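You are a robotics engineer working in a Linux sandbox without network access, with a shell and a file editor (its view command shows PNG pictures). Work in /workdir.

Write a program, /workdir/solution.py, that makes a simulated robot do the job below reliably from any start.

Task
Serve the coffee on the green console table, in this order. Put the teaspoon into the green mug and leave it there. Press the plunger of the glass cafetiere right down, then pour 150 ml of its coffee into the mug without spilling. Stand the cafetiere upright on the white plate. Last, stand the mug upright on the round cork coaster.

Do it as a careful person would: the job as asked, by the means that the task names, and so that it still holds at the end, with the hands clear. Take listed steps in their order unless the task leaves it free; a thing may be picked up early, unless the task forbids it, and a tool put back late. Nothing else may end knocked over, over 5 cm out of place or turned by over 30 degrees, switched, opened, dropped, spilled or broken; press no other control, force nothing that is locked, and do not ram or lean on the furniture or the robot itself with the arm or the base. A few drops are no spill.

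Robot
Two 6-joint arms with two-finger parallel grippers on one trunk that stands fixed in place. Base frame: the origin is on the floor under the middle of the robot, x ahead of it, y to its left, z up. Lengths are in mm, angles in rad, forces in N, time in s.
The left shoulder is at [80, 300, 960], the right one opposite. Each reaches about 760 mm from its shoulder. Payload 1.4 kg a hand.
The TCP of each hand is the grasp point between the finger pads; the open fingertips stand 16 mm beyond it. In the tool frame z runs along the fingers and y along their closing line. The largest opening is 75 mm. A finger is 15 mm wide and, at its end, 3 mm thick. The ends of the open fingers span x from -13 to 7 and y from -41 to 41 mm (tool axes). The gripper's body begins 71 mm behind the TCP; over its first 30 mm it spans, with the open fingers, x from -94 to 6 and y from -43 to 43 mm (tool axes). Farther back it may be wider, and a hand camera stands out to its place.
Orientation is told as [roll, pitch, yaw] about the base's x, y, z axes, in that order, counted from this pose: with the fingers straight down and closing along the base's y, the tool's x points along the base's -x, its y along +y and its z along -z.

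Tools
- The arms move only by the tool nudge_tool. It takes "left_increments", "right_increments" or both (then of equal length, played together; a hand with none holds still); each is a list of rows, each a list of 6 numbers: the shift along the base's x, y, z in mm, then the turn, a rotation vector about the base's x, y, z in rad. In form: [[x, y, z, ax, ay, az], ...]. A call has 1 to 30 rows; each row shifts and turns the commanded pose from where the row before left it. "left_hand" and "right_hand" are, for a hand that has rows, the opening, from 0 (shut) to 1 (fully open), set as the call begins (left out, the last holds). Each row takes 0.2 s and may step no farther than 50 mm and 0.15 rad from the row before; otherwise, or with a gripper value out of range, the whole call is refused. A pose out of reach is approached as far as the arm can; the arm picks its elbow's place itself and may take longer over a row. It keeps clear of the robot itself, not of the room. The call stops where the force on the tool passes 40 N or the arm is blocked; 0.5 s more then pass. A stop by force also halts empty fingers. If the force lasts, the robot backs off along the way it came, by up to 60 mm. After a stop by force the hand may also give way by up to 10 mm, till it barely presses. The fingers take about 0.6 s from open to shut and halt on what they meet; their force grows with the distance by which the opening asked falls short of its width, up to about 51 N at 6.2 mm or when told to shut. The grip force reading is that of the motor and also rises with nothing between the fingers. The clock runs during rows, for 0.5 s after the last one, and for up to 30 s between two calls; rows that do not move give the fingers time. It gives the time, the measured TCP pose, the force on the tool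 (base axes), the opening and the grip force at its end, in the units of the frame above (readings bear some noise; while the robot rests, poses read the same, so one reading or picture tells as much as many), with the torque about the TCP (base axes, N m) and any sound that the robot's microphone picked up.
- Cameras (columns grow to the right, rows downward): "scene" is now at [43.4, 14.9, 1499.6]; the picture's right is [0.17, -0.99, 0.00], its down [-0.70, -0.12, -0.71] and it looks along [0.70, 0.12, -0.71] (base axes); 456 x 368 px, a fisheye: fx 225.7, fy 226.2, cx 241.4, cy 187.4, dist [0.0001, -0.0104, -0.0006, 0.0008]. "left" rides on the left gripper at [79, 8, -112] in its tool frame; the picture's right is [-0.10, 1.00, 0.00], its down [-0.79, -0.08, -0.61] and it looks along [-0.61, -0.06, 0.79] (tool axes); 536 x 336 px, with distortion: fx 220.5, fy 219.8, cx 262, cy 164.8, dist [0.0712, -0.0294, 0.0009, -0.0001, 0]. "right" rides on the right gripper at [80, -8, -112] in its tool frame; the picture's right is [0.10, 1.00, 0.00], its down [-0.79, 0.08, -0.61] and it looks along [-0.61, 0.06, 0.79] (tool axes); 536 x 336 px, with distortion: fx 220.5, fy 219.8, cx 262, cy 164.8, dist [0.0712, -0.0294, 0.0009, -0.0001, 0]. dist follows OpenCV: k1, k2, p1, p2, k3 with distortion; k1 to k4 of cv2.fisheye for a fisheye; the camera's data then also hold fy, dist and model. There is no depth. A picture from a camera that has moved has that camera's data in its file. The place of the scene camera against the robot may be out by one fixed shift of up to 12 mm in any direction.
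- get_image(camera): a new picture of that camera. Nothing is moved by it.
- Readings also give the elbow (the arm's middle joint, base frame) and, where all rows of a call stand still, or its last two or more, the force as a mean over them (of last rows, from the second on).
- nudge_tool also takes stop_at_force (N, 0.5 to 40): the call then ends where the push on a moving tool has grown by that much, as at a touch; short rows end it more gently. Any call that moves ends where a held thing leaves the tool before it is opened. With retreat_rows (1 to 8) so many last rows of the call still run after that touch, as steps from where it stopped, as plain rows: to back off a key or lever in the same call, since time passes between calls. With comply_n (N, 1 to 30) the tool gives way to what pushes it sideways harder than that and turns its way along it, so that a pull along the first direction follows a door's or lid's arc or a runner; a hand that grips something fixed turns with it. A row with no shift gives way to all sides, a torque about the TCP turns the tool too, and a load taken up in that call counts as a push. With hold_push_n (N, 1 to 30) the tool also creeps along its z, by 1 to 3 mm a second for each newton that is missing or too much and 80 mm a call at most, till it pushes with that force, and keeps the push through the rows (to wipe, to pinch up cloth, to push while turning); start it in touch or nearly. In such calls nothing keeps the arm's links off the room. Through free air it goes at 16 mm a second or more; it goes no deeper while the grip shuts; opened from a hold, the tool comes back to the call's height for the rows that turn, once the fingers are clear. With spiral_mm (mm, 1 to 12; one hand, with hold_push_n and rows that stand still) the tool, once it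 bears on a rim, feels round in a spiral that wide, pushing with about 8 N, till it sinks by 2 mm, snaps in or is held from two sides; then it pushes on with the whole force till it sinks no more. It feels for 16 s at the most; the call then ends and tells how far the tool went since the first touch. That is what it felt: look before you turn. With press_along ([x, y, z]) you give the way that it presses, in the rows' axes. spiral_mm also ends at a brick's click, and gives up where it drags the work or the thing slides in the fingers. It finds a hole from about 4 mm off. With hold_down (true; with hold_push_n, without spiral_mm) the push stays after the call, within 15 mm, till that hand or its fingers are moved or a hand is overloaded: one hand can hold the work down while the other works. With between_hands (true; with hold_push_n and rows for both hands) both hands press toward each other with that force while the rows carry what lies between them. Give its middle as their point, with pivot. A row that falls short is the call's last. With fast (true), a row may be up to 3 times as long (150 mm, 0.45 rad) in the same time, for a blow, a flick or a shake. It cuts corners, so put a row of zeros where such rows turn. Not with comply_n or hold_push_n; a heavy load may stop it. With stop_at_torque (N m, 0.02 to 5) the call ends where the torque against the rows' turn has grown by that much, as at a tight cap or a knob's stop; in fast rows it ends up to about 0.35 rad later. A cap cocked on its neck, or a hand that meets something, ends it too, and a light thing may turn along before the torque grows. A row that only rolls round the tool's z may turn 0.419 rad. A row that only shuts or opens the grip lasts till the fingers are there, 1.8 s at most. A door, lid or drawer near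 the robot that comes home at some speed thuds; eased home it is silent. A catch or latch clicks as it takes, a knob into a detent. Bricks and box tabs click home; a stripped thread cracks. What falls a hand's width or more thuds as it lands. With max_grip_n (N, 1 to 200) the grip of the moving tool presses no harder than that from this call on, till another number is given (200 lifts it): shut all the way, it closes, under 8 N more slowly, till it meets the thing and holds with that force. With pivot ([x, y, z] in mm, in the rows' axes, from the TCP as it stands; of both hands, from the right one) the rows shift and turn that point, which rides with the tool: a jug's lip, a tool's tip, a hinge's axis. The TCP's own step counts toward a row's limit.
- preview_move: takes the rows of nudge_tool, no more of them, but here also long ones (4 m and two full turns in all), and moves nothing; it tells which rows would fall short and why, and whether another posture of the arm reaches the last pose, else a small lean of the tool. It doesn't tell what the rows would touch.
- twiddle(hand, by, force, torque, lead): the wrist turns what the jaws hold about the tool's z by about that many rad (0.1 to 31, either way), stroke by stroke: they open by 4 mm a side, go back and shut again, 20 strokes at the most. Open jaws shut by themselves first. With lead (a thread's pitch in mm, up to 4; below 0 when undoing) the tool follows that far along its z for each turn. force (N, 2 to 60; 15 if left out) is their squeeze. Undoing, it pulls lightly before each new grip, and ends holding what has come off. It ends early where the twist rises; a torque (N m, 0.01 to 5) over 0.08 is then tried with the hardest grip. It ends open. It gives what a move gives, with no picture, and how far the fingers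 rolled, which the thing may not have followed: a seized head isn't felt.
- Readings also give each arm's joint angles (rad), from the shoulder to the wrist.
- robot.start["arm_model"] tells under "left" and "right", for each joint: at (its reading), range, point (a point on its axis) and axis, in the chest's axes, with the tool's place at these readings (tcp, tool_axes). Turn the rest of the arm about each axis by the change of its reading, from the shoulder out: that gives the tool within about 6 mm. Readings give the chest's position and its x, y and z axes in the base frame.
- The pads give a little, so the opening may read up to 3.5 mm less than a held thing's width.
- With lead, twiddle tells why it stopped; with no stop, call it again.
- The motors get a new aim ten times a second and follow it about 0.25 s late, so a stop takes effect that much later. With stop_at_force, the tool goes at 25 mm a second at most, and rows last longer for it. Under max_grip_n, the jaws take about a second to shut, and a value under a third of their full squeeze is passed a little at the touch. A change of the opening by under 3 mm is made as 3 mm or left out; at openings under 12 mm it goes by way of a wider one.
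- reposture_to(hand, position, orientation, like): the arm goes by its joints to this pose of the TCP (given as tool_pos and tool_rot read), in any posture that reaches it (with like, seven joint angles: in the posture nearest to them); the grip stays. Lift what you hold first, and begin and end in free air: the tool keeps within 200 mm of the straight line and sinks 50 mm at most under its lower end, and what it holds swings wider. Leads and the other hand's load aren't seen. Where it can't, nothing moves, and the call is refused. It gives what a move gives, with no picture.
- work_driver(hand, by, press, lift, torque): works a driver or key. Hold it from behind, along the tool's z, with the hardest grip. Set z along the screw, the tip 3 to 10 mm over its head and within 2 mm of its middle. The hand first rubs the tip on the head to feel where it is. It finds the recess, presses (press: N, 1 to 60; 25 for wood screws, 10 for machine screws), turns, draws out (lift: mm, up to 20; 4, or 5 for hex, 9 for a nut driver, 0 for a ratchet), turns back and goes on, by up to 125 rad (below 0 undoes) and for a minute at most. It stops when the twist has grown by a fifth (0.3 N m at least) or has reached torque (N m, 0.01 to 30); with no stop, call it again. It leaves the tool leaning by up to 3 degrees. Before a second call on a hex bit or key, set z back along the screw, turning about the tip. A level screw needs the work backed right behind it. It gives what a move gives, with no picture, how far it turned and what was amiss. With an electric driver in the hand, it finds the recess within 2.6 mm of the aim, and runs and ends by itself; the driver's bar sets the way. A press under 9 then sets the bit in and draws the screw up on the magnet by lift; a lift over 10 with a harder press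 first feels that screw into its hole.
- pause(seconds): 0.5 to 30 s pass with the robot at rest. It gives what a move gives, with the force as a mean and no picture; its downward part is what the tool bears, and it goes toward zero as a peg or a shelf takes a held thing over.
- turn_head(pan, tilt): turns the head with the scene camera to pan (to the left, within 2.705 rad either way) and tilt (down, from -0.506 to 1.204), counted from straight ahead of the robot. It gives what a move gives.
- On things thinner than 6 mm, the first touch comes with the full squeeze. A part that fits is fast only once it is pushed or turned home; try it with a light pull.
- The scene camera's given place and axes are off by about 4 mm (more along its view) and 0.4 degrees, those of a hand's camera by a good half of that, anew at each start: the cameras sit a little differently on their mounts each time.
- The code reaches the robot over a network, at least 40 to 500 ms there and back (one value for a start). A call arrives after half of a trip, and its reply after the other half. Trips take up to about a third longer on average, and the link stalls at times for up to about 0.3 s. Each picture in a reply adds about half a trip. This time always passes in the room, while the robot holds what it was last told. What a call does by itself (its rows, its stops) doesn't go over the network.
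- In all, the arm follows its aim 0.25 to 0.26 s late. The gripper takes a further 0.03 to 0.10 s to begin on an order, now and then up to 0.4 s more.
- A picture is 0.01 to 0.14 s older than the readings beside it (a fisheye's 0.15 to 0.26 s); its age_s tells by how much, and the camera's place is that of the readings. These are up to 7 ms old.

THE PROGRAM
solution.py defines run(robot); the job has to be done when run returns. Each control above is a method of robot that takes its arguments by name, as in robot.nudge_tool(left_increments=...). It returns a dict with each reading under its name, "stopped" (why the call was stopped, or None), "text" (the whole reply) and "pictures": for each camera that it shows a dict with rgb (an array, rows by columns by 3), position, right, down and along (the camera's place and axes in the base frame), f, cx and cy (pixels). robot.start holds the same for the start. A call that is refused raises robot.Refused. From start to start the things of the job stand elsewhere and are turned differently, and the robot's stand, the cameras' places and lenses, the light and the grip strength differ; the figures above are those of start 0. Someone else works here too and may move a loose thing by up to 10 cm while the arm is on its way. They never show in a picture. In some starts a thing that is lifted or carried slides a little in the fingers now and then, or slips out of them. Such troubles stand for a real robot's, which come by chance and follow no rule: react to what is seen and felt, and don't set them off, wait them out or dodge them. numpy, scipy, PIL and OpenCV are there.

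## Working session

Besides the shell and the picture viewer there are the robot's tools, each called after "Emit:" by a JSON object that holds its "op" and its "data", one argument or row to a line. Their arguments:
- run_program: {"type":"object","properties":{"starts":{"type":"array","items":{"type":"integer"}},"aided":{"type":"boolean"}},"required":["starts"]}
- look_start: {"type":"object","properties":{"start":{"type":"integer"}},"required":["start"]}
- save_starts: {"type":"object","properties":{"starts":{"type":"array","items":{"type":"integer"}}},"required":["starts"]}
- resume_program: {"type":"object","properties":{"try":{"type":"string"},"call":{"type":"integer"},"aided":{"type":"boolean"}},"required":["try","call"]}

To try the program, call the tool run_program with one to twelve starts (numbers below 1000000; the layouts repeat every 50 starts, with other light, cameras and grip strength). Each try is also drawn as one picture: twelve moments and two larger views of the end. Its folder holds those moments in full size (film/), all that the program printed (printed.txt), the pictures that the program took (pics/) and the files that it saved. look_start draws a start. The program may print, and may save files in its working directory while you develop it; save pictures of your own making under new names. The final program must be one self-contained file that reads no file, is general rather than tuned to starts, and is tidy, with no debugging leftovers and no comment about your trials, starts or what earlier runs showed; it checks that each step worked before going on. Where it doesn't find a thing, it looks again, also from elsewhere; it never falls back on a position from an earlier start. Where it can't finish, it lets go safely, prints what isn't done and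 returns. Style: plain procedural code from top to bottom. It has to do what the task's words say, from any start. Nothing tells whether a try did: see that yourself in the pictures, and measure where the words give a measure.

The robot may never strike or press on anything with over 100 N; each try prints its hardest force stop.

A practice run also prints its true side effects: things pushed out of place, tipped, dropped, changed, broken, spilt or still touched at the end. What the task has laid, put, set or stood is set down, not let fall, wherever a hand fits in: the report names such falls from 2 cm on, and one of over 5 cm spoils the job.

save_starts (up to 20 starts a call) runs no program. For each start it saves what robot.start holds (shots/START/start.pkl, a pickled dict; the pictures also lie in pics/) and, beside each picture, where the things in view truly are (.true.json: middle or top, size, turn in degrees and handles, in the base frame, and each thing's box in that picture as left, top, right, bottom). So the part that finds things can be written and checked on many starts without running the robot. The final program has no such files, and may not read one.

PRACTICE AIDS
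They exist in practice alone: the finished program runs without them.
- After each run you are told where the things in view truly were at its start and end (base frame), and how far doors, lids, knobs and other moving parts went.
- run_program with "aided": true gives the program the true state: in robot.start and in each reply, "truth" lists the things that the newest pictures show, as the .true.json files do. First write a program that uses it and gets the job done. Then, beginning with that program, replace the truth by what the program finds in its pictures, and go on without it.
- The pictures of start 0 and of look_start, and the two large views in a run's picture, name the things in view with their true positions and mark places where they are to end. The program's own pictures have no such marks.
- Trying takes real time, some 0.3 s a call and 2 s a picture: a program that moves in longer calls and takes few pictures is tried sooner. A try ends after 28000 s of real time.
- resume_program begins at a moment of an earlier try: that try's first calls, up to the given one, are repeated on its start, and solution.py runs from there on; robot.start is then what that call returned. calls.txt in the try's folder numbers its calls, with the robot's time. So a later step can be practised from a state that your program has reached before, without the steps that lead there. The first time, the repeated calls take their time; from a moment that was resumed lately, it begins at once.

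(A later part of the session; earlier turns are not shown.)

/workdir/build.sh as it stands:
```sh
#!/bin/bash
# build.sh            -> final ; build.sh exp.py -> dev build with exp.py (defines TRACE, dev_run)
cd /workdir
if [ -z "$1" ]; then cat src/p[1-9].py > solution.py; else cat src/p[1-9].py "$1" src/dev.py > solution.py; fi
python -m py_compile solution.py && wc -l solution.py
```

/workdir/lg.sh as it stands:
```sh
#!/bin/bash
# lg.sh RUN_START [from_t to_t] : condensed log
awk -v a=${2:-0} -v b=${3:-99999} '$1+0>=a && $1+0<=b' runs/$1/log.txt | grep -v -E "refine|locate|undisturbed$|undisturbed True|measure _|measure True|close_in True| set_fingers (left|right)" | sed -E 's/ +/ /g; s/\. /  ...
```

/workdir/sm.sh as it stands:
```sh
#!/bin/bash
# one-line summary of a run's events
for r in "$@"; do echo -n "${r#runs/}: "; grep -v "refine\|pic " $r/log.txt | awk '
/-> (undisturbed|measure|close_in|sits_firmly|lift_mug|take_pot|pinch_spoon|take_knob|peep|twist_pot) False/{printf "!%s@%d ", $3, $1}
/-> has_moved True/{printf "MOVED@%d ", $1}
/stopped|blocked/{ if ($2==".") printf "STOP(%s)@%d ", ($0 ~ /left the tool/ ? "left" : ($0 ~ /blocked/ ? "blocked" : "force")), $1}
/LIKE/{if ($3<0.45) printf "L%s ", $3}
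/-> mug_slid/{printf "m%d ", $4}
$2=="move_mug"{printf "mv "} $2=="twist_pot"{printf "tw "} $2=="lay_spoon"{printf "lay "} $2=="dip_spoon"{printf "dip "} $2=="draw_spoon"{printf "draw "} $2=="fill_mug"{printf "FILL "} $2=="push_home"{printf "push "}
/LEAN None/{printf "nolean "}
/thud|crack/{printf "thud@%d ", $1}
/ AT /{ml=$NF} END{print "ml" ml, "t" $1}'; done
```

Emit:
{"op": "run_program", "data": {
  "starts": [352,260,261,263,269,280,283,284,291,293,294,334]
}}

```text
start 352: the program ran to its end; ended at 566 s after 317 calls; force stops 0; side effects: none; picture: runs/077_start352/film.png
truly, at the start (base frame, mm): teaspoon middle [491.0, -104.0, 919.0], turned 48.0 degrees; green mug middle [565.0, 100.0, 962.0], turned -109.0 degrees; cafetiere plunger middle [629.0, -110.0, 1115.0], slid to 0.2 (shut 0.0, open 118.0); cafetiere middle [640.0, -85.0, 996.0], turned 67.0 degrees; side plate middle [534.0, -325.0, 922.0], turned -169.0 degrees; coaster middle [633.0, 302.0, 915.0], turned 63.0 degrees; middle console drawer middle [597.0, -190.0, 808.0], slid to 0.0 (shut 0.0, open 270.0); left console drawer middle [597.0, 126.0, 808.0], slid to 0.0 (shut 0.0, open 270.0); right console drawer middle [597.0, -507.0, 808.0], slid to 0.0 (shut 0.0, open 270.0); cafetiere lid middle [629.0, -110.0, 1094.0], turned 67.0 degrees
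truly, at the end (base frame, mm): teaspoon middle [621.0, 309.0, 982.0], turned -50.0 degrees; green mug middle [647.0, 309.0, 968.0], turned 14.0 degrees; cafetiere plunger middle [533.0, -322.0, 1005.0], slid to 117.0 (shut 0.0, open 118.0); cafetiere middle [555.0, -337.0, 1002.0], turned -35.0 degrees; side plate middle [534.0, -325.0, 922.0], turned -169.0 degrees; coaster middle [633.0, 302.0, 915.0], turned 63.0 degrees; cafetiere lid middle [533.0, -322.0, 1100.0], turned -36.0 degrees; right console drawer middle [597.0, -507.0, 808.0], slid to 0.0 (shut 0.0, open 270.0)
truly, parts that move: cafetiere plunger slides from 0 (shut) to 118 (open) mm: 0.2 at the start, 0.2 to 118 on the way, 117 at the end; middle console drawer slides from 0 (shut) to 270 (open) mm: 0 at the start, 0 to 0 on the way, 0 at the end; left console drawer slides from 0 (shut) to 270 (open) mm: 0 at the start, 0 to 0 on the way, 0 at the end; right console drawer slides from 0 (shut) to 270 (open) mm: 0 at the start, 0 to 0 on the way, 0 at the end; blender dial turns from 0 (shut) to 90 (open) degrees: 0 at the start, 0 to 0 on the way, 0 at the end; blender rotor turns from 0 (shut) to 360 (open) degrees: -0 at the start, -0 to -0 on the way, -0 at the end
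Done, with about 149 ml of coffee in the mug.

start 260: the program ran to its end; ended at 322 s after 228 calls; force stops 0; side effects: none; picture: runs/077_start260/film.png
truly, at the start (base frame, mm): teaspoon middle [395.0, 107.0, 919.0], turned -180.0 degrees; green mug middle [545.0, 106.0, 962.0], turned 63.0 degrees; cafetiere plunger middle [434.0, -54.0, 1115.0], slid to 0.2 (shut 0.0, open 118.0); cafetiere middle [406.0, -57.0, 996.0], turned -173.0 degrees; side plate middle [415.0, -339.0, 922.0], turned -90.0 degrees; coaster middle [426.0, 343.0, 915.0], turned -6.0 degrees; left console drawer middle [497.0, 176.0, 808.0], slid to 0.0 (shut 0.0, open 270.0); right console drawer middle [497.0, -457.0, 808.0], slid to 0.0 (shut 0.0, open 270.0); blender dial middle [591.0, -568.0, 986.0], turned to 0.0 degrees (shut 0.0, open 90.0); cafetiere lid middle [434.0, -54.0, 1094.0], turned -173.0 degrees; grey cookbook middle [680.0, -440.0, 1054.0], turned -180.0 degrees; black cookbook middle [682.0, -400.0, 1058.0], turned -180.0 degrees
truly, at the end (base frame, mm): teaspoon middle [436.0, 334.0, 982.0], turned 146.0 degrees; green mug middle [441.0, 360.0, 968.0], turned 62.0 degrees; cafetiere plunger middle [414.0, -336.0, 1004.0], slid to 118.0 (shut 0.0, open 118.0); cafetiere middle [432.0, -357.0, 1002.0], turned -48.0 degrees; side plate middle [415.0, -339.0, 922.0], turned -90.0 degrees; coaster middle [426.0, 343.0, 915.0], turned -6.0 degrees; cafetiere lid middle [414.0, -336.0, 1100.0], turned -47.0 degrees; blender dial middle [591.0, -568.0, 986.0], turned to 0.0 degrees (shut 0.0, open 90.0); right console drawer middle [497.0, -457.0, 808.0], slid to 0.0 (shut 0.0, open 270.0); grey cookbook middle [680.0, -440.0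, 1054.0], turned -180.0 degrees; black cookbook middle [682.0, -400.0, 1058.0], turned -180.0 degrees; red cookbook middle [684.0, -360.0, 1051.0], turned -180.0 degrees; white cookbook middle [687.0, -326.0, 1041.0], turned -180.0 degrees; cream cookbook middle [688.0, -299.0, 1039.0], turned -180.0 degrees; blender jug middle [660.0, -574.0, 1195.0], turned -168.0 degrees; blender rotor middle [688.0, -568.0, 1099.0], turned to -0.0 degrees (shut 0.0, open 360.0)
truly, parts that move: cafetiere plunger slides from 0 (shut) to 118 (open) mm: 0.2 at the start, 0.2 to 118 on the way, 118 at the end; left console drawer slides from 0 (shut) to 270 (open) mm: 0 at the start, 0 to 0 on the way, 0 at the end; right console drawer slides from 0 (shut) to 270 (open) mm: 0 at the start, 0 to 0 on the way, 0 at the end; blender dial turns from 0 (shut) to 90 (open) degrees: 0 at the start, 0 to 0 on the way, 0 at the end; middle console drawer slides from 0 (shut) to 270 (open) mm: 0 at the start, 0 to 0 on the way, 0 at the end; blender rotor turns from 0 (shut) to 360 (open) degrees: -0 at the start, -0 to -0 on the way, -0 at the end
Done, with about 152 ml of coffee in the mug.

start 261: the program ran to its end; ended at 420 s after 251 calls; force stops 0; side effects: none; picture: runs/077_start261/film.png
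truly, at the start (base frame, mm): teaspoon middle [434.0, 69.0, 919.0], turned -62.0 degrees; green mug middle [609.0, 84.0, 962.0], turned -16.0 degrees; cafetiere plunger middle [601.0, -83.0, 1115.0], slid to 0.2 (shut 0.0, open 118.0); cafetiere middle [583.0, -104.0, 996.0], turned -131.0 degrees; side plate middle [492.0, -344.0, 922.0], turned 12.0 degrees; coaster middle [450.0, 291.0, 915.0], turned -9.0 degrees; middle console drawer middle [547.0, -190.0, 808.0], slid to 0.0 (shut 0.0, open 270.0); left console drawer middle [547.0, 126.0, 808.0], slid to 0.0 (shut 0.0, open 270.0); right console drawer middle [547.0, -507.0, 808.0], slid to 0.0 (shut 0.0, open 270.0); cafetiere lid middle [601.0, -83.0, 1094.0], turned -131.0 degrees; colander middle [590.0, 145.0, 604.0], turned -145.0 degrees; mixing bowl middle [590.0, 145.0, 578.0], turned -180.0 degrees
truly, at the end (base frame, mm): teaspoon middle [471.0, 302.0, 987.0], turned -143.0 degrees; green mug middle [473.0, 293.0, 968.0], turned 11.0 degrees; cafetiere plunger middle [488.0, -344.0, 1004.0], slid to 118.0 (shut 0.0, open 118.0); cafetiere middle [506.0, -366.0, 1002.0], turned -51.0 degrees; side plate middle [492.0, -344.0, 922.0], turned 12.0 degrees; coaster middle [450.0, 291.0, 915.0], turned -9.0 degrees; cafetiere lid middle [488.0, -344.0, 1100.0], turned -51.0 degrees; right console drawer middle [547.0, -507.0, 808.0], slid to 0.0 (shut 0.0, open 270.0); blender dial middle [641.0, -618.0, 986.0], turned to 0.0 degrees (shut 0.0, open 90.0); black cookbook middle [732.0, -450.0, 1058.0], turned -180.0 degrees; red cookbook middle [734.0, -410.0, 1051.0], turned -180.0 degrees; grey cookbook middle [730.0, -490.0, 1054.0], turned -180.0 degrees; white cookbook middle [737.0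, -376.0, 1041.0], turned -180.0 degrees; middle console drawer middle [547.0, -190.0, 808.0], slid to 0.0 (shut 0.0, open 270.0); cream cookbook middle [738.0, -349.0, 1039.0], turned -180.0 degrees
truly, parts that move: cafetiere plunger slides from 0 (shut) to 118 (open) mm: 0.2 at the start, 0.2 to 118 on the way, 118 at the end; middle console drawer slides from 0 (shut) to 270 (open) mm: 0 at the start, 0 to 0 on the way, 0 at the end; left console drawer slides from 0 (shut) to 270 (open) mm: 0 at the start, 0 to 0 on the way, 0 at the end; right console drawer slides from 0 (shut) to 270 (open) mm: 0 at the start, 0 to 0 on the way, 0 at the end; blender dial turns from 0 (shut) to 90 (open) degrees: 0 at the start, 0 to 0 on the way, 0 at the end; blender rotor turns from 0 (shut) to 360 (open) degrees: -0 at the start, -0 to -0 on the way, -0 at the end
Done, with about 151 ml of coffee in the mug.

start 263: the program ran to its end; ended at 393 s after 263 calls; force stops 0; side effects: none; picture: runs/077_start263/film.png
truly, at the start (base frame, mm): teaspoon middle [438.0, 13.0, 919.0], turned -57.0 degrees; green mug middle [618.0, 124.0, 962.0], turned -175.0 degrees; cafetiere plunger middle [605.0, -137.0, 1115.0], slid to 0.2 (shut 0.0, open 118.0); cafetiere middle [588.0, -159.0, 996.0], turned -127.0 degrees; side plate middle [481.0, -380.0, 922.0], turned -170.0 degrees; coaster middle [507.0, 291.0, 915.0], turned -60.0 degrees; middle console drawer middle [547.0, -240.0, 808.0], slid to 0.0 (shut 0.0, open 270.0); tongs middle [592.0, -195.0, 802.0], turned -180.0 degrees; left console drawer middle [547.0, 76.0, 808.0], slid to 0.0 (shut 0.0, open 270.0); cafetiere lid middle [605.0, -137.0, 1094.0], turned -127.0 degrees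; right console drawer middle [547.0, -557.0, 808.0], slid to 0.0 (shut 0.0, open 270.0)
truly, at the end (base frame, mm): teaspoon middle [516.0, 289.0, 982.0], turned -174.0 degrees; green mug middle [490.0, 299.0, 968.0], turned 154.0 degrees; cafetiere plunger middle [485.0, -379.0, 1004.0], slid to 118.0 (shut 0.0, open 118.0); cafetiere middle [504.0, -400.0, 1002.0], turned -47.0 degrees; side plate middle [480.0, -387.0, 922.0], turned -169.0 degrees; coaster middle [507.0, 291.0, 915.0], turned -60.0 degrees; cafetiere lid middle [485.0, -379.0, 1100.0], turned -47.0 degrees; right console drawer middle [547.0, -557.0, 808.0], slid to 0.0 (shut 0.0, open 270.0); middle console drawer middle [547.0, -240.0, 808.0], slid to 0.0 (shut 0.0, open 270.0); red cookbook middle [734.0, -460.0, 1051.0], turned -180.0 degrees; blender dial middle [641.0, -668.0, 986.0], turned to 0.0 degrees (shut 0.0, open 90.0); white cookbook middle [737.0, -426.0, 1041.0], turned -180.0 degrees; black cookbook middle [732.0, -500.0, 1058.0], turned -180.0 degrees; cream cookbook middle [738.0, -399.0, 1039.0], turned -180.0 degrees; grey cookbook middle [730.0, -540.0, 1054.0], turned -180.0 degrees
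truly, parts that move: cafetiere plunger slides from 0 (shut) to 118 (open) mm: 0.2 at the start, 0.2 to 118 on the way, 118 at the end; middle console drawer slides from 0 (shut) to 270 (open) mm: 0 at the start, 0 to 0 on the way, 0 at the end; left console drawer slides from 0 (shut) to 270 (open) mm: 0 at the start, 0 to 0 on the way, 0 at the end; right console drawer slides from 0 (shut) to 270 (open) mm: 0 at the start, 0 to 0 on the way, 0 at the end; blender dial turns from 0 (shut) to 90 (open) degrees: 0 at the start, 0 to 0 on the way, 0 at the end; blender rotor turns from 0 (shut) to 360 (open) degrees: -0 at the start, -0 to -0 on the way, -0 at the end
Done, with about 151 ml of coffee in the mug.

start 269: the program ran to its end; ended at 484 s after 264 calls; force stops 0; side effects: none; picture: runs/077_start269/film.png
truly, at the start (base frame, mm): teaspoon middle [468.0, 17.0, 919.0], turned -85.0 degrees; green mug middle [579.0, 86.0, 962.0], turned -172.0 degrees; cafetiere plunger middle [603.0, -68.0, 1115.0], slid to 0.2 (shut 0.0, open 118.0); cafetiere middle [623.0, -87.0, 996.0], turned -44.0 degrees; side plate middle [539.0, -324.0, 922.0], turned -113.0 degrees; coaster middle [497.0, 289.0, 915.0], turned -130.0 degrees; middle console drawer middle [597.0, -190.0, 808.0], slid to 0.0 (shut 0.0, open 270.0); left console drawer middle [597.0, 126.0, 808.0], slid to 0.0 (shut 0.0, open 270.0); right console drawer middle [597.0, -507.0, 808.0], slid to 0.0 (shut 0.0, open 270.0); cafetiere lid middle [603.0, -68.0, 1094.0], turned -44.0 degrees
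truly, at the end (base frame, mm): teaspoon middle [514.0, 291.0, 985.0], turned -151.0 degrees; green mug middle [480.0, 295.0, 968.0], turned 154.0 degrees; cafetiere plunger middle [542.0, -330.0, 1004.0], slid to 118.0 (shut 0.0, open 118.0); cafetiere middle [565.0, -346.0, 1002.0], turned -36.0 degrees; side plate middle [539.0, -324.0, 922.0], turned -113.0 degrees; coaster middle [497.0, 289.0, 915.0], turned -130.0 degrees; cafetiere lid middle [542.0, -330.0, 1100.0], turned -36.0 degrees; right console drawer middle [597.0, -507.0, 808.0], slid to 0.0 (shut 0.0, open 270.0)
truly, parts that move: cafetiere plunger slides from 0 (shut) to 118 (open) mm: 0.2 at the start, 0.2 to 118 on the way, 118 at the end; middle console drawer slides from 0 (shut) to 270 (open) mm: 0 at the start, 0 to 0 on the way, 0 at the end; left console drawer slides from 0 (shut) to 270 (open) mm: 0 at the start, 0 to 0 on the way, 0 at the end; right console drawer slides from 0 (shut) to 270 (open) mm: 0 at the start, 0 to 0 on the way, 0 at the end; blender dial turns from 0 (shut) to 90 (open) degrees: 0 at the start, 0 to 0 on the way, 0 at the end; blender rotor turns from 0 (shut) to 360 (open) degrees: -0 at the start, -0 to -0 on the way, -0 at the end
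Done, with about 154 ml of coffee in the mug.

start 280: the program ran to its end; ended at 336 s after 243 calls; force stops 0; side effects: none; picture: runs/077_start280/film.png
truly, at the start (base frame, mm): teaspoon middle [474.0, 138.0, 919.0], turned 114.0 degrees; green mug middle [629.0, 141.0, 962.0], turned 97.0 degrees; cafetiere plunger middle [477.0, -67.0, 1115.0], slid to 0.2 (shut 0.0, open 118.0); cafetiere middle [504.0, -61.0, 996.0], turned 12.0 degrees; side plate middle [543.0, -263.0, 922.0], turned 74.0 degrees; coaster middle [484.0, 311.0, 915.0], turned -179.0 degrees; left console drawer middle [597.0, 226.0, 808.0], slid to 0.0 (shut 0.0, open 270.0); right console drawer middle [597.0, -407.0, 808.0], slid to 0.0 (shut 0.0, open 270.0); fork middle [648.0, 227.0, 798.0], turned -180.0 degrees; cafetiere lid middle [477.0, -67.0, 1094.0], turned 12.0 degrees; middle console drawer middle [597.0, -90.0, 808.0], slid to 0.0 (shut 0.0, open 270.0); colander middle [640.0, 245.0, 604.0], turned -145.0 degrees
truly, at the end (base frame, mm): teaspoon middle [491.0, 307.0, 982.0], turned -180.0 degrees; green mug middle [486.0, 329.0, 968.0], turned 85.0 degrees; cafetiere plunger middle [543.0, -266.0, 1004.0], slid to 118.0 (shut 0.0, open 118.0); cafetiere middle [566.0, -281.0, 1002.0], turned -33.0 degrees; side plate middle [543.0, -263.0, 922.0], turned 74.0 degrees; coaster middle [484.0, 311.0, 915.0], turned -179.0 degrees; cafetiere lid middle [543.0, -265.0, 1100.0], turned -34.0 degrees; right console drawer middle [597.0, -407.0, 808.0], slid to 0.0 (shut 0.0, open 270.0); blender dial middle [691.0, -518.0, 986.0], turned to 0.0 degrees (shut 0.0, open 90.0); left console drawer middle [597.0, 226.0, 808.0], slid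 to 0.0 (shut 0.0, open 270.0)
truly, parts that move: cafetiere plunger slides from 0 (shut) to 118 (open) mm: 0.2 at the start, 0.2 to 118 on the way, 118 at the end; left console drawer slides from 0 (shut) to 270 (open) mm: 0 at the start, 0 to 0 on the way, 0 at the end; right console drawer slides from 0 (shut) to 270 (open) mm: 0 at the start, 0 to 0 on the way, 0 at the end; middle console drawer slides from 0 (shut) to 270 (open) mm: 0 at the start, 0 to 0 on the way, 0 at the end; blender dial turns from 0 (shut) to 90 (open) degrees: 0 at the start, 0 to 0 on the way, 0 at the end; blender rotor turns from 0 (shut) to 360 (open) degrees: -0 at the start, -0 to -0 on the way, -0 at the end
Done, with about 148 ml of coffee in the mug.

start 283: the program ran to its end; ended at 485 s after 285 calls; force stops 0; side effects: none; picture: runs/077_start283/film.png
truly, at the start (base frame, mm): teaspoon middle [422.0, 90.0, 919.0], turned -79.0 degrees; green mug middle [549.0, 45.0, 962.0], turned -143.0 degrees; cafetiere plunger middle [565.0, -134.0, 1115.0], slid to 0.2 (shut 0.0, open 118.0); cafetiere middle [548.0, -156.0, 996.0], turned -127.0 degrees; side plate middle [501.0, -371.0, 922.0], turned -169.0 degrees; coaster middle [490.0, 329.0, 915.0], turned -120.0 degrees; middle console drawer middle [547.0, -190.0, 808.0], slid to 0.0 (shut 0.0, open 270.0); left console drawer middle [547.0, 126.0, 808.0], slid to 0.0 (shut 0.0, open 270.0); right console drawer middle [547.0, -507.0, 808.0], slid to 0.0 (shut 0.0, open 270.0); cafetiere lid middle [565.0, -134.0, 1094.0], turned -127.0 degrees; colander middle [590.0, 145.0, 604.0], turned -145.0 degrees; mixing bowl middle [590.0, 145.0, 578.0], turned -180.0 degrees
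truly, at the end (base frame, mm): teaspoon middle [498.0, 321.0, 982.0], turned 156.0 degrees; green mug middle [472.0, 327.0, 968.0], turned 179.0 degrees; cafetiere plunger middle [498.0, -369.0, 1004.0], slid to 118.0 (shut 0.0, open 118.0); cafetiere middle [517.0, -389.0, 1002.0], turned -46.0 degrees; side plate middle [501.0, -371.0, 922.0], turned -169.0 degrees; coaster middle [490.0, 329.0, 915.0], turned -120.0 degrees; cafetiere lid middle [498.0, -369.0, 1100.0], turned -46.0 degrees; right console drawer middle [547.0, -507.0, 808.0], slid to 0.0 (shut 0.0, open 270.0); blender dial middle [641.0, -618.0, 986.0], turned to 0.0 degrees (shut 0.0, open 90.0); black cookbook middle [732.0, -450.0, 1058.0], turned -180.0 degrees; red cookbook middle [734.0, -410.0, 1051.0], turned -180.0 degrees; grey cookbook middle [730.0, -490.0, 1054.0], turned -180.0 degrees; middle console drawer middle [547.0, -190.0, 808.0], slid to 0.0 (shut 0.0, open 270.0); white cookbook middle [737.0, -376.0, 1041.0], turned -180.0 degrees; cream cookbook middle [738.0, -349.0, 1039.0], turned -180.0 degrees
truly, parts that move: cafetiere plunger slides from 0 (shut) to 118 (open) mm: 0.2 at the start, 0.2 to 118 on the way, 118 at the end; middle console drawer slides from 0 (shut) to 270 (open) mm: 0 at the start, 0 to 0 on the way, 0 at the end; left console drawer slides from 0 (shut) to 270 (open) mm: 0 at the start, 0 to 0 on the way, 0 at the end; right console drawer slides from 0 (shut) to 270 (open) mm: 0 at the start, 0 to 0 on the way, 0 at the end; blender dial turns from 0 (shut) to 90 (open) degrees: 0 at the start, 0 to 0 on the way, 0 at the end; blender rotor turns from 0 (shut) to 360 (open) degrees: -0 at the start, -0 to -0 on the way, -0 at the end
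Done, with about 141 ml of coffee in the mug.

start 284: the program ran to its end; ended at 427 s after 283 calls; force stops 0; side effects: none; picture: runs/077_start284/film.png
truly, at the start (base frame, mm): teaspoon middle [465.0, 106.0, 919.0], turned -97.0 degrees; green mug middle [573.0, 152.0, 962.0], turned -171.0 degrees; cafetiere plunger middle [605.0, -11.0, 1115.0], slid to 0.2 (shut 0.0, open 118.0); cafetiere middle [632.0, -3.0, 996.0], turned 17.0 degrees; side plate middle [542.0, -269.0, 922.0], turned 175.0 degrees; coaster middle [559.0, 365.0, 915.0], turned 78.0 degrees; left console drawer middle [597.0, 226.0, 808.0], slid to 0.0 (shut 0.0, open 270.0); right console drawer middle [597.0, -407.0, 808.0], slid to 0.0 (shut 0.0, open 270.0); fork middle [648.0, 227.0, 798.0], turned -180.0 degrees; middle console drawer middle [597.0, -90.0, 808.0], slid to 0.0 (shut 0.0, open 270.0); colander middle [640.0, 245.0, 604.0], turned -145.0 degrees
truly, at the end (base frame, mm): teaspoon middle [569.0, 368.0, 982.0], turned -149.0 degrees; green mug middle [542.0, 361.0, 968.0], turned -162.0 degrees; cafetiere plunger middle [541.0, -268.0, 1004.0], slid to 118.0 (shut 0.0, open 118.0); cafetiere middle [562.0, -286.0, 1002.0], turned -41.0 degrees; side plate middle [542.0, -269.0, 922.0], turned 175.0 degrees; coaster middle [559.0, 365.0, 915.0], turned 78.0 degrees; cafetiere lid middle [541.0, -268.0, 1100.0], turned -42.0 degrees; right console drawer middle [597.0, -407.0, 808.0], slid to 0.0 (shut 0.0, open 270.0); blender dial middle [691.0, -518.0, 986.0], turned to 0.0 degrees (shut 0.0, open 90.0); left console drawer middle [597.0, 226.0, 808.0], slid to 0.0 (shut 0.0, open 270.0)
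truly, parts that move: cafetiere plunger slides from 0 (shut) to 118 (open) mm: 0.2 at the start, 0.2 to 118 on the way, 118 at the end; left console drawer slides from 0 (shut) to 270 (open) mm: 0 at the start, 0 to 0 on the way, 0 at the end; right console drawer slides from 0 (shut) to 270 (open) mm: 0 at the start, 0 to 0 on the way, 0 at the end; middle console drawer slides from 0 (shut) to 270 (open) mm: 0 at the start, 0 to 0 on the way, 0 at the end; blender dial turns from 0 (shut) to 90 (open) degrees: 0 at the start, 0 to 0 on the way, 0 at the end; blender rotor turns from 0 (shut) to 360 (open) degrees: -0 at the start, -0 to -0 on the way, -0 at the end
Done, with about 146 ml of coffee in the mug.

start 291: the program ran to its end; ended at 422 s after 281 calls; force stops 0; side effects: none; picture: runs/077_start291/film.png
truly, at the start (base frame, mm): teaspoon middle [460.0, 43.0, 919.0], turned -10.0 degrees; green mug middle [633.0, 134.0, 962.0], turned 83.0 degrees; cafetiere plunger middle [612.0, -86.0, 1115.0], slid to 0.2 (shut 0.0, open 118.0); cafetiere middle [609.0, -58.0, 996.0], turned 97.0 degrees; side plate middle [490.0, -283.0, 922.0], turned 6.0 degrees; coaster middle [494.0, 322.0, 915.0], turned 145.0 degrees; left console drawer middle [547.0, 176.0, 808.0], slid to 0.0 (shut 0.0, open 270.0); right console drawer middle [547.0, -457.0, 808.0], slid to 0.0 (shut 0.0, open 270.0); middle console drawer middle [547.0, -140.0, 808.0], slid to 0.0 (shut 0.0, open 270.0); colander middle [590.0, 195.0, 604.0], turned -145.0 degrees; cafetiere lid middle [612.0, -86.0, 1094.0], turned 97.0 degrees; mixing bowl middle [590.0, 195.0, 578.0], turned -180.0 degrees; blender dial middle [641.0, -568.0, 986.0], turned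 to 0.0 degrees (shut 0.0, open 90.0)
truly, at the end (base frame, mm): teaspoon middle [513.0, 331.0, 985.0], turned -147.0 degrees; green mug middle [503.0, 343.0, 968.0], turned 81.0 degrees; cafetiere plunger middle [493.0, -289.0, 1004.0], slid to 118.0 (shut 0.0, open 118.0); cafetiere middle [516.0, -304.0, 1002.0], turned -33.0 degrees; side plate middle [490.0, -283.0, 922.0], turned 6.0 degrees; coaster middle [494.0, 322.0, 915.0], turned 145.0 degrees; cafetiere lid middle [493.0, -289.0, 1100.0], turned -32.0 degrees; right console drawer middle [547.0, -457.0, 808.0], slid to 0.0 (shut 0.0, open 270.0); blender dial middle [641.0, -568.0, 986.0], turned to 0.0 degrees (shut 0.0, open 90.0); grey cookbook middle [730.0, -440.0, 1054.0], turned -180.0 degrees; black cookbook middle [732.0, -400.0, 1058.0], turned -180.0 degrees; red cookbook middle [734.0, -360.0, 1051.0], turned -180.0 degrees; left console drawer middle [547.0, 176.0, 808.0], slid to 0.0 (shut 0.0, open 270.0); white cookbook middle [737.0, -326.0, 1041.0], turned -180.0 degrees
truly, parts that move: cafetiere plunger slides from 0 (shut) to 118 (open) mm: 0.2 at the start, 0.2 to 118 on the way, 118 at the end; left console drawer slides from 0 (shut) to 270 (open) mm: 0 at the start, 0 to 0 on the way, 0 at the end; right console drawer slides from 0 (shut) to 270 (open) mm: 0 at the start, 0 to 0 on the way, 0 at the end; middle console drawer slides from 0 (shut) to 270 (open) mm: 0 at the start, 0 to 0 on the way, 0 at the end; blender dial turns from 0 (shut) to 90 (open) degrees: 0 at the start, 0 to 0 on the way, 0 at the end; blender rotor turns from 0 (shut) to 360 (open) degrees: -0 at the start, -0 to -0 on the way, -0 at the end
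Done, with about 147 ml of coffee in the mug.

start 293: the program ran to its end; ended at 426 s after 272 calls; force stops 0; side effects: none; picture: runs/077_start293/film.png
truly, at the start (base frame, mm): teaspoon middle [599.0, 56.0, 919.0], turned 13.0 degrees; green mug middle [539.0, 183.0, 962.0], turned 81.0 degrees; cafetiere plunger middle [531.0, -96.0, 1115.0], slid to 0.2 (shut 0.0, open 118.0); cafetiere middle [512.0, -116.0, 996.0], turned -134.0 degrees; side plate middle [528.0, -365.0, 922.0], turned -92.0 degrees; coaster middle [706.0, 266.0, 915.0], turned 167.0 degrees; middle console drawer middle [597.0, -190.0, 808.0], slid to 0.0 (shut 0.0, open 270.0); left console drawer middle [597.0, 126.0, 808.0], slid to 0.0 (shut 0.0, open 270.0); right console drawer middle [597.0, -507.0, 808.0], slid to 0.0 (shut 0.0, open 270.0); cafetiere lid middle [531.0, -96.0, 1094.0], turned -134.0 degrees
truly, at the end (base frame, mm): teaspoon middle [722.0, 260.0, 986.0], turned -171.0 degrees; green mug middle [707.0, 282.0, 968.0], turned 77.0 degrees; cafetiere plunger middle [528.0, -371.0, 1004.0], slid to 118.0 (shut 0.0, open 118.0); cafetiere middle [549.0, -389.0, 1002.0], turned -41.0 degrees; side plate middle [528.0, -365.0, 922.0], turned -92.0 degrees; coaster middle [706.0, 266.0, 915.0], turned 167.0 degrees; cafetiere lid middle [528.0, -371.0, 1100.0], turned -41.0 degrees; right console drawer middle [597.0, -507.0, 808.0], slid to 0.0 (shut 0.0, open 270.0); blender dial middle [691.0, -618.0, 986.0], turned to 0.0 degrees (shut 0.0, open 90.0)
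truly, parts that move: cafetiere plunger slides from 0 (shut) to 118 (open) mm: 0.2 at the start, 0.2 to 118 on the way, 118 at the end; middle console drawer slides from 0 (shut) to 270 (open) mm: 0 at the start, 0 to 0 on the way, 0 at the end; left console drawer slides from 0 (shut) to 270 (open) mm: 0 at the start, 0 to 0 on the way, 0 at the end; right console drawer slides from 0 (shut) to 270 (open) mm: 0 at the start, 0 to 0 on the way, 0 at the end; blender dial turns from 0 (shut) to 90 (open) degrees: 0 at the start, 0 to 0 on the way, 0 at the end; blender rotor turns from 0 (shut) to 360 (open) degrees: -0 at the start, -0 to -0 on the way, -0 at the end
Done, with about 155 ml of coffee in the mug.

start 294: the program ran to its end; ended at 415 s after 260 calls; force stops 0; side effects: none; picture: runs/077_start294/film.png
truly, at the start (base frame, mm): teaspoon middle [542.0, 177.0, 919.0], turned 17.0 degrees; green mug middle [685.0, 141.0, 962.0], turned -87.0 degrees; cafetiere plunger middle [570.0, 0.0, 1115.0], slid to 0.2 (shut 0.0, open 118.0); cafetiere middle [570.0, -28.0, 996.0], turned -90.0 degrees; side plate middle [531.0, -302.0, 922.0], turned -75.0 degrees; coaster middle [533.0, 299.0, 915.0], turned 56.0 degrees; left console drawer middle [597.0, 226.0, 808.0], slid to 0.0 (shut 0.0, open 270.0); right console drawer middle [597.0, -407.0, 808.0], slid to 0.0 (shut 0.0, open 270.0); fork middle [648.0, 227.0, 798.0], turned -180.0 degrees; middle console drawer middle [597.0, -90.0, 808.0], slid to 0.0 (shut 0.0, open 270.0); colander middle [640.0, 245.0, 604.0], turned -145.0 degrees; cafetiere lid middle [570.0, 0.0, 1094.0], turned -90.0 degrees
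truly, at the end (base frame, mm): teaspoon middle [510.0, 303.0, 987.0], turned -25.0 degrees; green mug middle [548.0, 289.0, 968.0], turned -25.0 degrees; cafetiere plunger middle [531.0, -302.0, 1004.0], slid to 118.0 (shut 0.0, open 118.0); cafetiere middle [553.0, -318.0, 1002.0], turned -34.0 degrees; side plate middle [531.0, -302.0, 922.0], turned -75.0 degrees; coaster middle [533.0, 299.0, 915.0], turned 56.0 degrees; cafetiere lid middle [531.0, -302.0, 1100.0], turned -34.0 degrees; right console drawer middle [597.0, -407.0, 808.0], slid to 0.0 (shut 0.0, open 270.0); blender dial middle [691.0, -518.0, 986.0], turned to 0.0 degrees (shut 0.0, open 90.0); left console drawer middle [597.0, 226.0, 808.0], slid to 0.0 (shut 0.0, open 270.0)
truly, parts that move: cafetiere plunger slides from 0 (shut) to 118 (open) mm: 0.2 at the start, 0.2 to 118 on the way, 118 at the end; left console drawer slides from 0 (shut) to 270 (open) mm: 0 at the start, 0 to 0 on the way, 0 at the end; right console drawer slides from 0 (shut) to 270 (open) mm: 0 at the start, 0 to 0 on the way, 0 at the end; middle console drawer slides from 0 (shut) to 270 (open) mm: 0 at the start, 0 to 0 on the way, 0 at the end; blender dial turns from 0 (shut) to 90 (open) degrees: 0 at the start, 0 to 0 on the way, 0 at the end; blender rotor turns from 0 (shut) to 360 (open) degrees: -0 at the start, -0 to -0 on the way, -0 at the end
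Done, with about 144 ml of coffee in the mug.

start 334: the program ran to its end; ended at 400 s after 255 calls; force stops 0; side effects: none; picture: runs/077_start334/film.png
truly, at the start (base frame, mm): teaspoon middle [465.0, 106.0, 919.0], turned -97.0 degrees; green mug middle [573.0, 152.0, 962.0], turned -171.0 degrees; cafetiere plunger middle [605.0, -11.0, 1115.0], slid to 0.2 (shut 0.0, open 118.0); cafetiere middle [632.0, -3.0, 996.0], turned 17.0 degrees; side plate middle [542.0, -269.0, 922.0], turned 175.0 degrees; coaster middle [559.0, 365.0, 915.0], turned 78.0 degrees; left console drawer middle [597.0, 226.0, 808.0], slid to 0.0 (shut 0.0, open 270.0); right console drawer middle [597.0, -407.0, 808.0], slid to 0.0 (shut 0.0, open 270.0); fork middle [648.0, 227.0, 798.0], turned -180.0 degrees; middle console drawer middle [597.0, -90.0, 808.0], slid to 0.0 (shut 0.0, open 270.0); colander middle [640.0, 245.0, 604.0], turned -145.0 degrees
truly, at the end (base frame, mm): teaspoon middle [573.0, 365.0, 982.0], turned -163.0 degrees; green mug middle [545.0, 361.0, 968.0], turned -168.0 degrees; cafetiere plunger middle [540.0, -273.0, 1005.0], slid to 116.6 (shut 0.0, open 118.0); cafetiere middle [562.0, -290.0, 1002.0], turned -38.0 degrees; side plate middle [542.0, -269.0, 922.0], turned 175.0 degrees; coaster middle [559.0, 365.0, 915.0], turned 78.0 degrees; cafetiere lid middle [540.0, -273.0, 1100.0], turned -39.0 degrees; right console drawer middle [597.0, -407.0, 808.0], slid to 0.0 (shut 0.0, open 270.0); blender dial middle [691.0, -518.0, 986.0], turned to 0.0 degrees (shut 0.0, open 90.0); left console drawer middle [597.0, 226.0, 808.0], slid to 0.0 (shut 0.0, open 270.0)
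truly, parts that move: cafetiere plunger slides from 0 (shut) to 118 (open) mm: 0.2 at the start, 0.2 to 118 on the way, 116.6 at the end; left console drawer slides from 0 (shut) to 270 (open) mm: 0 at the start, 0 to 0 on the way, 0 at the end; right console drawer slides from 0 (shut) to 270 (open) mm: 0 at the start, 0 to 0 on the way, 0 at the end; middle console drawer slides from 0 (shut) to 270 (open) mm: 0 at the start, 0 to 0 on the way, 0 at the end; blender dial turns from 0 (shut) to 90 (open) degrees: 0 at the start, 0 to 0 on the way, 0 at the end; blender rotor turns from 0 (shut) to 360 (open) degrees: -0 at the start, -0 to -0 on the way, -0 at the end
Done, with about 154 ml of coffee in the mug.
```

```bash
cd /workdir; ./sm.sh runs/077*; grep -h "set_fingers" runs/077*/log.txt | awk '$2=="->" && $4<4 && $4>0.5' | head; ./build.sh; cp solution.py final_078.py
```

```text
077_start260: dip push tw FILL STOP(left)@278 m-4 m-4 ml152 t321.6
077_start261: lay dip push mv m-2 FILL m-3 m-3 ml151 t418.4
077_start263: lay dip push mv m-6 FILL L0.39 m0 m1 ml151 t392.4
077_start269: lay dip push STOP(blocked)@163 mv m-3 tw FILL m-3 m-3 ml154 t482.0
077_start280: dip push mv m2 tw FILL m-4 m-4 ml148 t335.9
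077_start283: lay STOP(left)@93 dip push STOP(blocked)@173 mv m-2 L0.19 !sits_firmly@268 L0.39 FILL m1 m-1 ml141 t484.0
077_start284: dip push mv m14 !lift_mug@130 mv m-3 tw tw FILL L0.39 STOP(left)@377 !lift_mug@382 m0 m-2 ml146 t426.7
077_start291: lay dip push STOP(blocked)@138 mv m-1 tw tw FILL m-5 m-5 ml147 t421.9
077_start293: lay dip push mv m-1 tw FILL m0 m0 ml155 t425.3
077_start294: !undisturbed@65 !close_in@65 !pinch_spoon@65 lay dip push mv m1 FILL L0.41 m-4 m-2 ml144 t414.4
077_start334: dip push mv m0 tw tw FILL m-5 m-5 ml154 t399.4
077_start352: lay dip push STOP(blocked)@148 mv m0 mv m1 tw tw tw L0.38 FILL L0.40 m-1 m-1 ml149 t564.6
2009 solution.py
```

View /workdir/runs/077_start283/film.png

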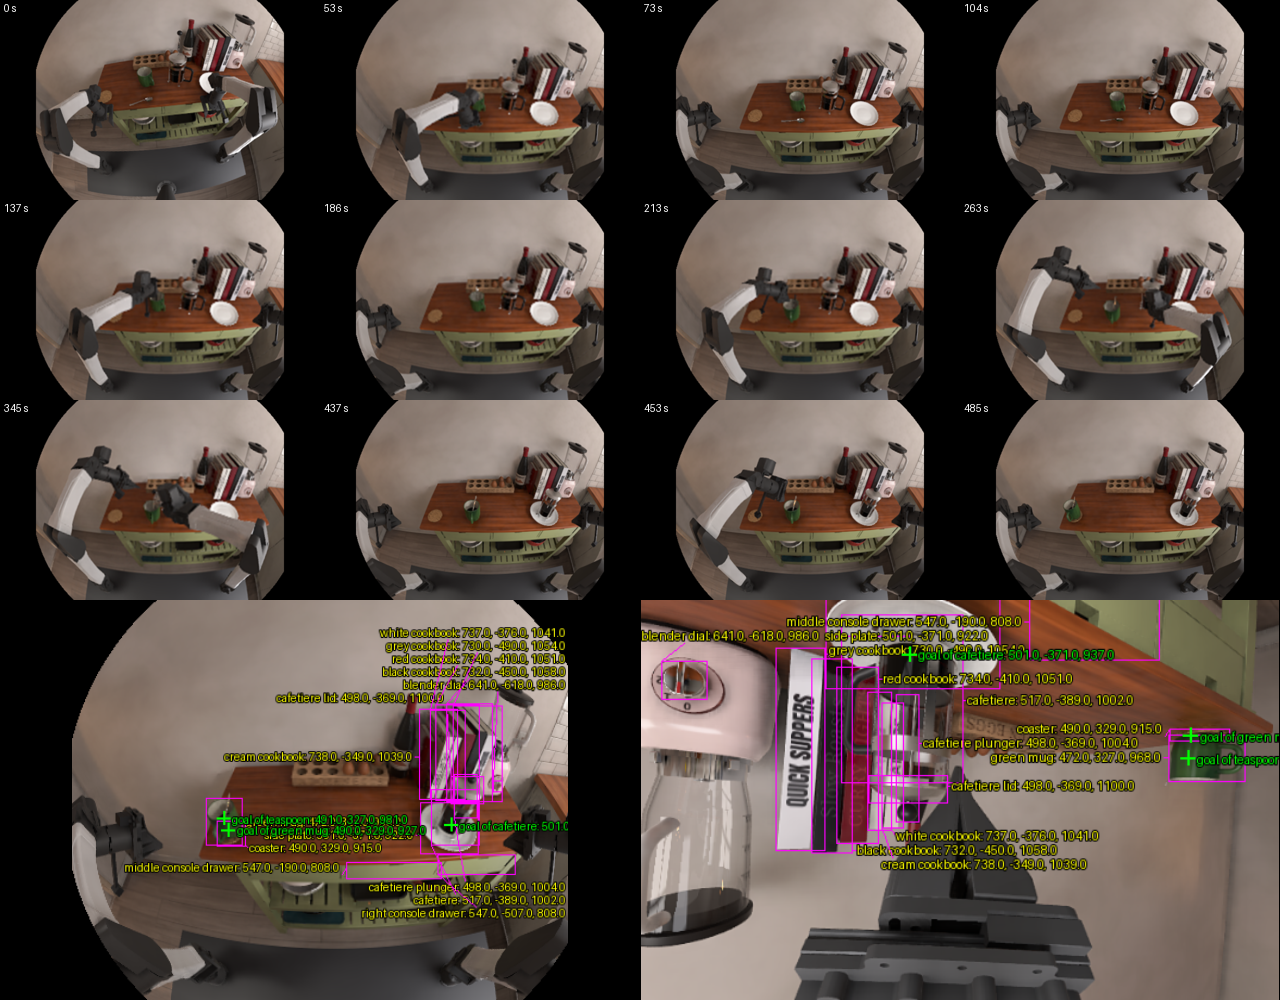

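```bash
cd /workdir; W=170 ./lg.sh 077_start260 255 300 | grep -v -E "pic |refine" | cut -c1-200 | head -50; echo; W=170 ./lg.sh 077_start284 368 395 | grep -v -E "pic |refine" | cut -c1-200 | head -30; cat runs/077_start260/printed.txt
```

```text
 257.6  r 13 <[310 -410 1100] h25 p38 r0> err [0.6 -0.1 -2.1] [0.1 0.1 0.2] lag 3 F [-1.4,-2.8,3.9] gap 0.0 31.7 w0.0 
 257.6 AT coaster [415.2 348 2] mug [527 93.2 63.1] plate [407.6 -336.9 -2.7] pot [407.2 -335.8 -46.6] knob 209.0 lean -48 ml 152
 257.6 SNAP 5 calls 186
 257.6 pot_onto_plate
 257.6 -> pot_onto_plate True
 257.6 AT coaster [415.7 348.1 2] mug [527.7 93.3 63] plate [408 -336.2 -2.8] pot [407.6 -335.9 -46.8] knob 209.0 lean -48 ml 152
 257.6 SNAP 6 calls 189
 257.6 pot_onto_plate
 257.6 -> pot_onto_plate True
 257.6 mug_onto_coaster
 257.6 lift_mug <[-40 -2 92] h-87 p48 r0>
 257.6 close_in left mug <[-40 -2 92] h-87 p48 r0> _ 36.00
 257.6 travel left <[482 69 1077] h-24 p48 r0> 36.00
 269.8  l 28 <[482 69 1077] h-24 p48 r0> err [1.4 -2.1 1.2] [-0.3 -0.2 0.1] lag 2 F [-0.3,0.5,0.2] gap 36.0 0.1 w0.0 
 272.3  l 4 <[493 65 1023] h-25 p48 r-0> err [0.7 -0.6 -2.2] [0.2 0.3 -0] lag 4 F [4.0,-4.5,3.4] gap 36.0 0.0 w0.0 
 273.5  l 3 <[508 58 1004] h-25 p48 r-0> err [0.5 -0.4 -0.3] [-0 0.3 -0.2] lag 4 F [-4.8,1.9,-2.3] gap 36.0 0.1 w0.0 
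 274.9 -> set_fingers 6.20
 276.6  l 5 <[508 58 1024] h-19 p48 r9> err [-0.5 -0.8 -1.1] [0.1 0.3 -0.1] lag 35 F [-7.3,5.5,-8.8] gap 6.2 55.9 w4.9 
 276.6 -> lift_mug True
 276.6 stand_on left coaster _
 278.9  l 9 <[445 203 1026] h-19 p48 r9> err [39.2 -55.6 25.1] [-0.8 -6 -0] lag 0 F [0.0,0.6,-1.0] gap 0.0 43.4 w4.9 stopped in row 7 (left hand): the held thing left the
 278.9 release left
 278.9 let_go left 36.00 [-15 0 -65]
 279.6  l 1 <[484 147 1051] h-18 p42 r11> err [0 -0 -0] [-0.1 0 -0.1] lag 0 F [0.7,0.1,-0.1] gap 0.0 43.1 w0.0 
 281.0 -> set_fingers 36.00
 282.6  l 5 <[446 156 1105] h-18 p42 r11> err [1.4 0.4 -0.2] [-0.1 0.2 -0.1] lag 7 F [-0.4,1.4,-3.4] gap 36.0 0.1 w0.0 
 282.6 -> mug_onto_coaster False
 282.6 travel left <[310 410 1100] h-25 p38 r0> gap=0
 287.2  l 19 <[310 410 1100] h-25 p38 r-0> err [-0.6 -1 -0.7] [-0.1 0.3 -0.2] lag 3 F [2.7,2.9,4.5] gap 0.0 43.1 w0.0 
 287.2 AT coaster [416.1 348.5 2] mug [499 118.6 59.8] plate [408.1 -335.5 -2.9] pot [407.5 -335.7 -47.3] knob 209.0 lean -48 ml 152
 287.2 SNAP 7 calls 205
 287.2 pot_onto_plate
 287.2 -> pot_onto_plate True
 287.2 mug_onto_coaster
 287.2 lift_mug <[-40 -5 92] h-82 p48 r0>
 287.2 close_in left mug <[-40 -5 92] h-82 p48 r0> _ 36.00
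 287.2 travel left <[454 93 1077] h-22 p48 r-0> 36.00

 371.3  l 25 <[499 154 1077] h-7 p48 r-0> err [0.7 0.6 1.6] [0 -0.4 0.1] lag 4 F [-2.2,1.9,-1.6] gap 36.0 0.0 w0.0 
 373.5  l 4 <[513 151 1023] h-6 p48 r-0> err [-0.1 1.8 -1.9] [-0.1 -0.2 0.2] lag 5 F [-2.9,1.4,0.3] gap 36.0 0.0 w0.0 
 374.7  l 3 <[529 149 1004] h-6 p48 r-0> err [-0.7 0.5 1.3] [0 -0.2 -0.2] lag 5 F [-3.1,1.2,-1.4] gap 36.0 0.2 w0.0 
 376.1 -> set_fingers 5.30
 377.8  l 5 <[529 149 1024] h-13 p48 r-9> err [9.7 -4.8 26.7] [-2.4 -4.7 0.5] lag 0 F [0.6,-0.3,-1.2] gap 0.0 42.1 w4.8 stopped in row 5 (left hand): the held thing left 
 377.8 release left
 377.8 let_go left 36.00 [-15 0 -65]
 378.6  l 1 <[539 144 1051] h-14 p43 r-10> err [-0.7 0.5 -1.3] [0.3 0.2 0.1] lag 2 F [-0.1,0.6,-0.9] gap 0.0 42.3 w0.0 
 380.4 -> set_fingers 36.00
 382.0  l 5 <[503 156 1106] h-14 p43 r-10> err [-1.7 -0.7 -1.7] [0.1 0.4 -0.2] lag 8 F [1.2,0.3,-0.6] gap 36.0 0.0 w0.0 
 382.0 -> lift_mug False
 382.0 -> mug_onto_coaster False
 382.0 travel left <[310 410 1100] h-25 p38 r0> gap=0
 387.4  l 23 <[310 410 1100] h-25 p38 r-0> err [-1 -1.2 -1.2] [-0.2 0.2 -0.2] lag 2 F [1.6,1.1,1.1] gap 0.0 42.4 w0.0 
 387.4 AT coaster [552.7 368 0.1] mug [529.6 114.5 -164.8] plate [538.1 -268.3 1.7] pot [538.5 -266.9 -40.6] knob 209.0 lean 172 ml 146
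 387.4 SNAP 10 calls 260
 387.4 pot_onto_plate
 387.4 -> pot_onto_plate True
 387.4 mug_onto_coaster
 387.4 lift_mug <[-15 -38 92] h158 p48 r0>
 387.4 close_in left mug <[-15 -38 92] h158 p48 r0> _ 36.00
 387.4 travel left <[502 158 1077] h-7 p48 r0> 36.00
Done, with about 152 ml of coffee in the mug.
```

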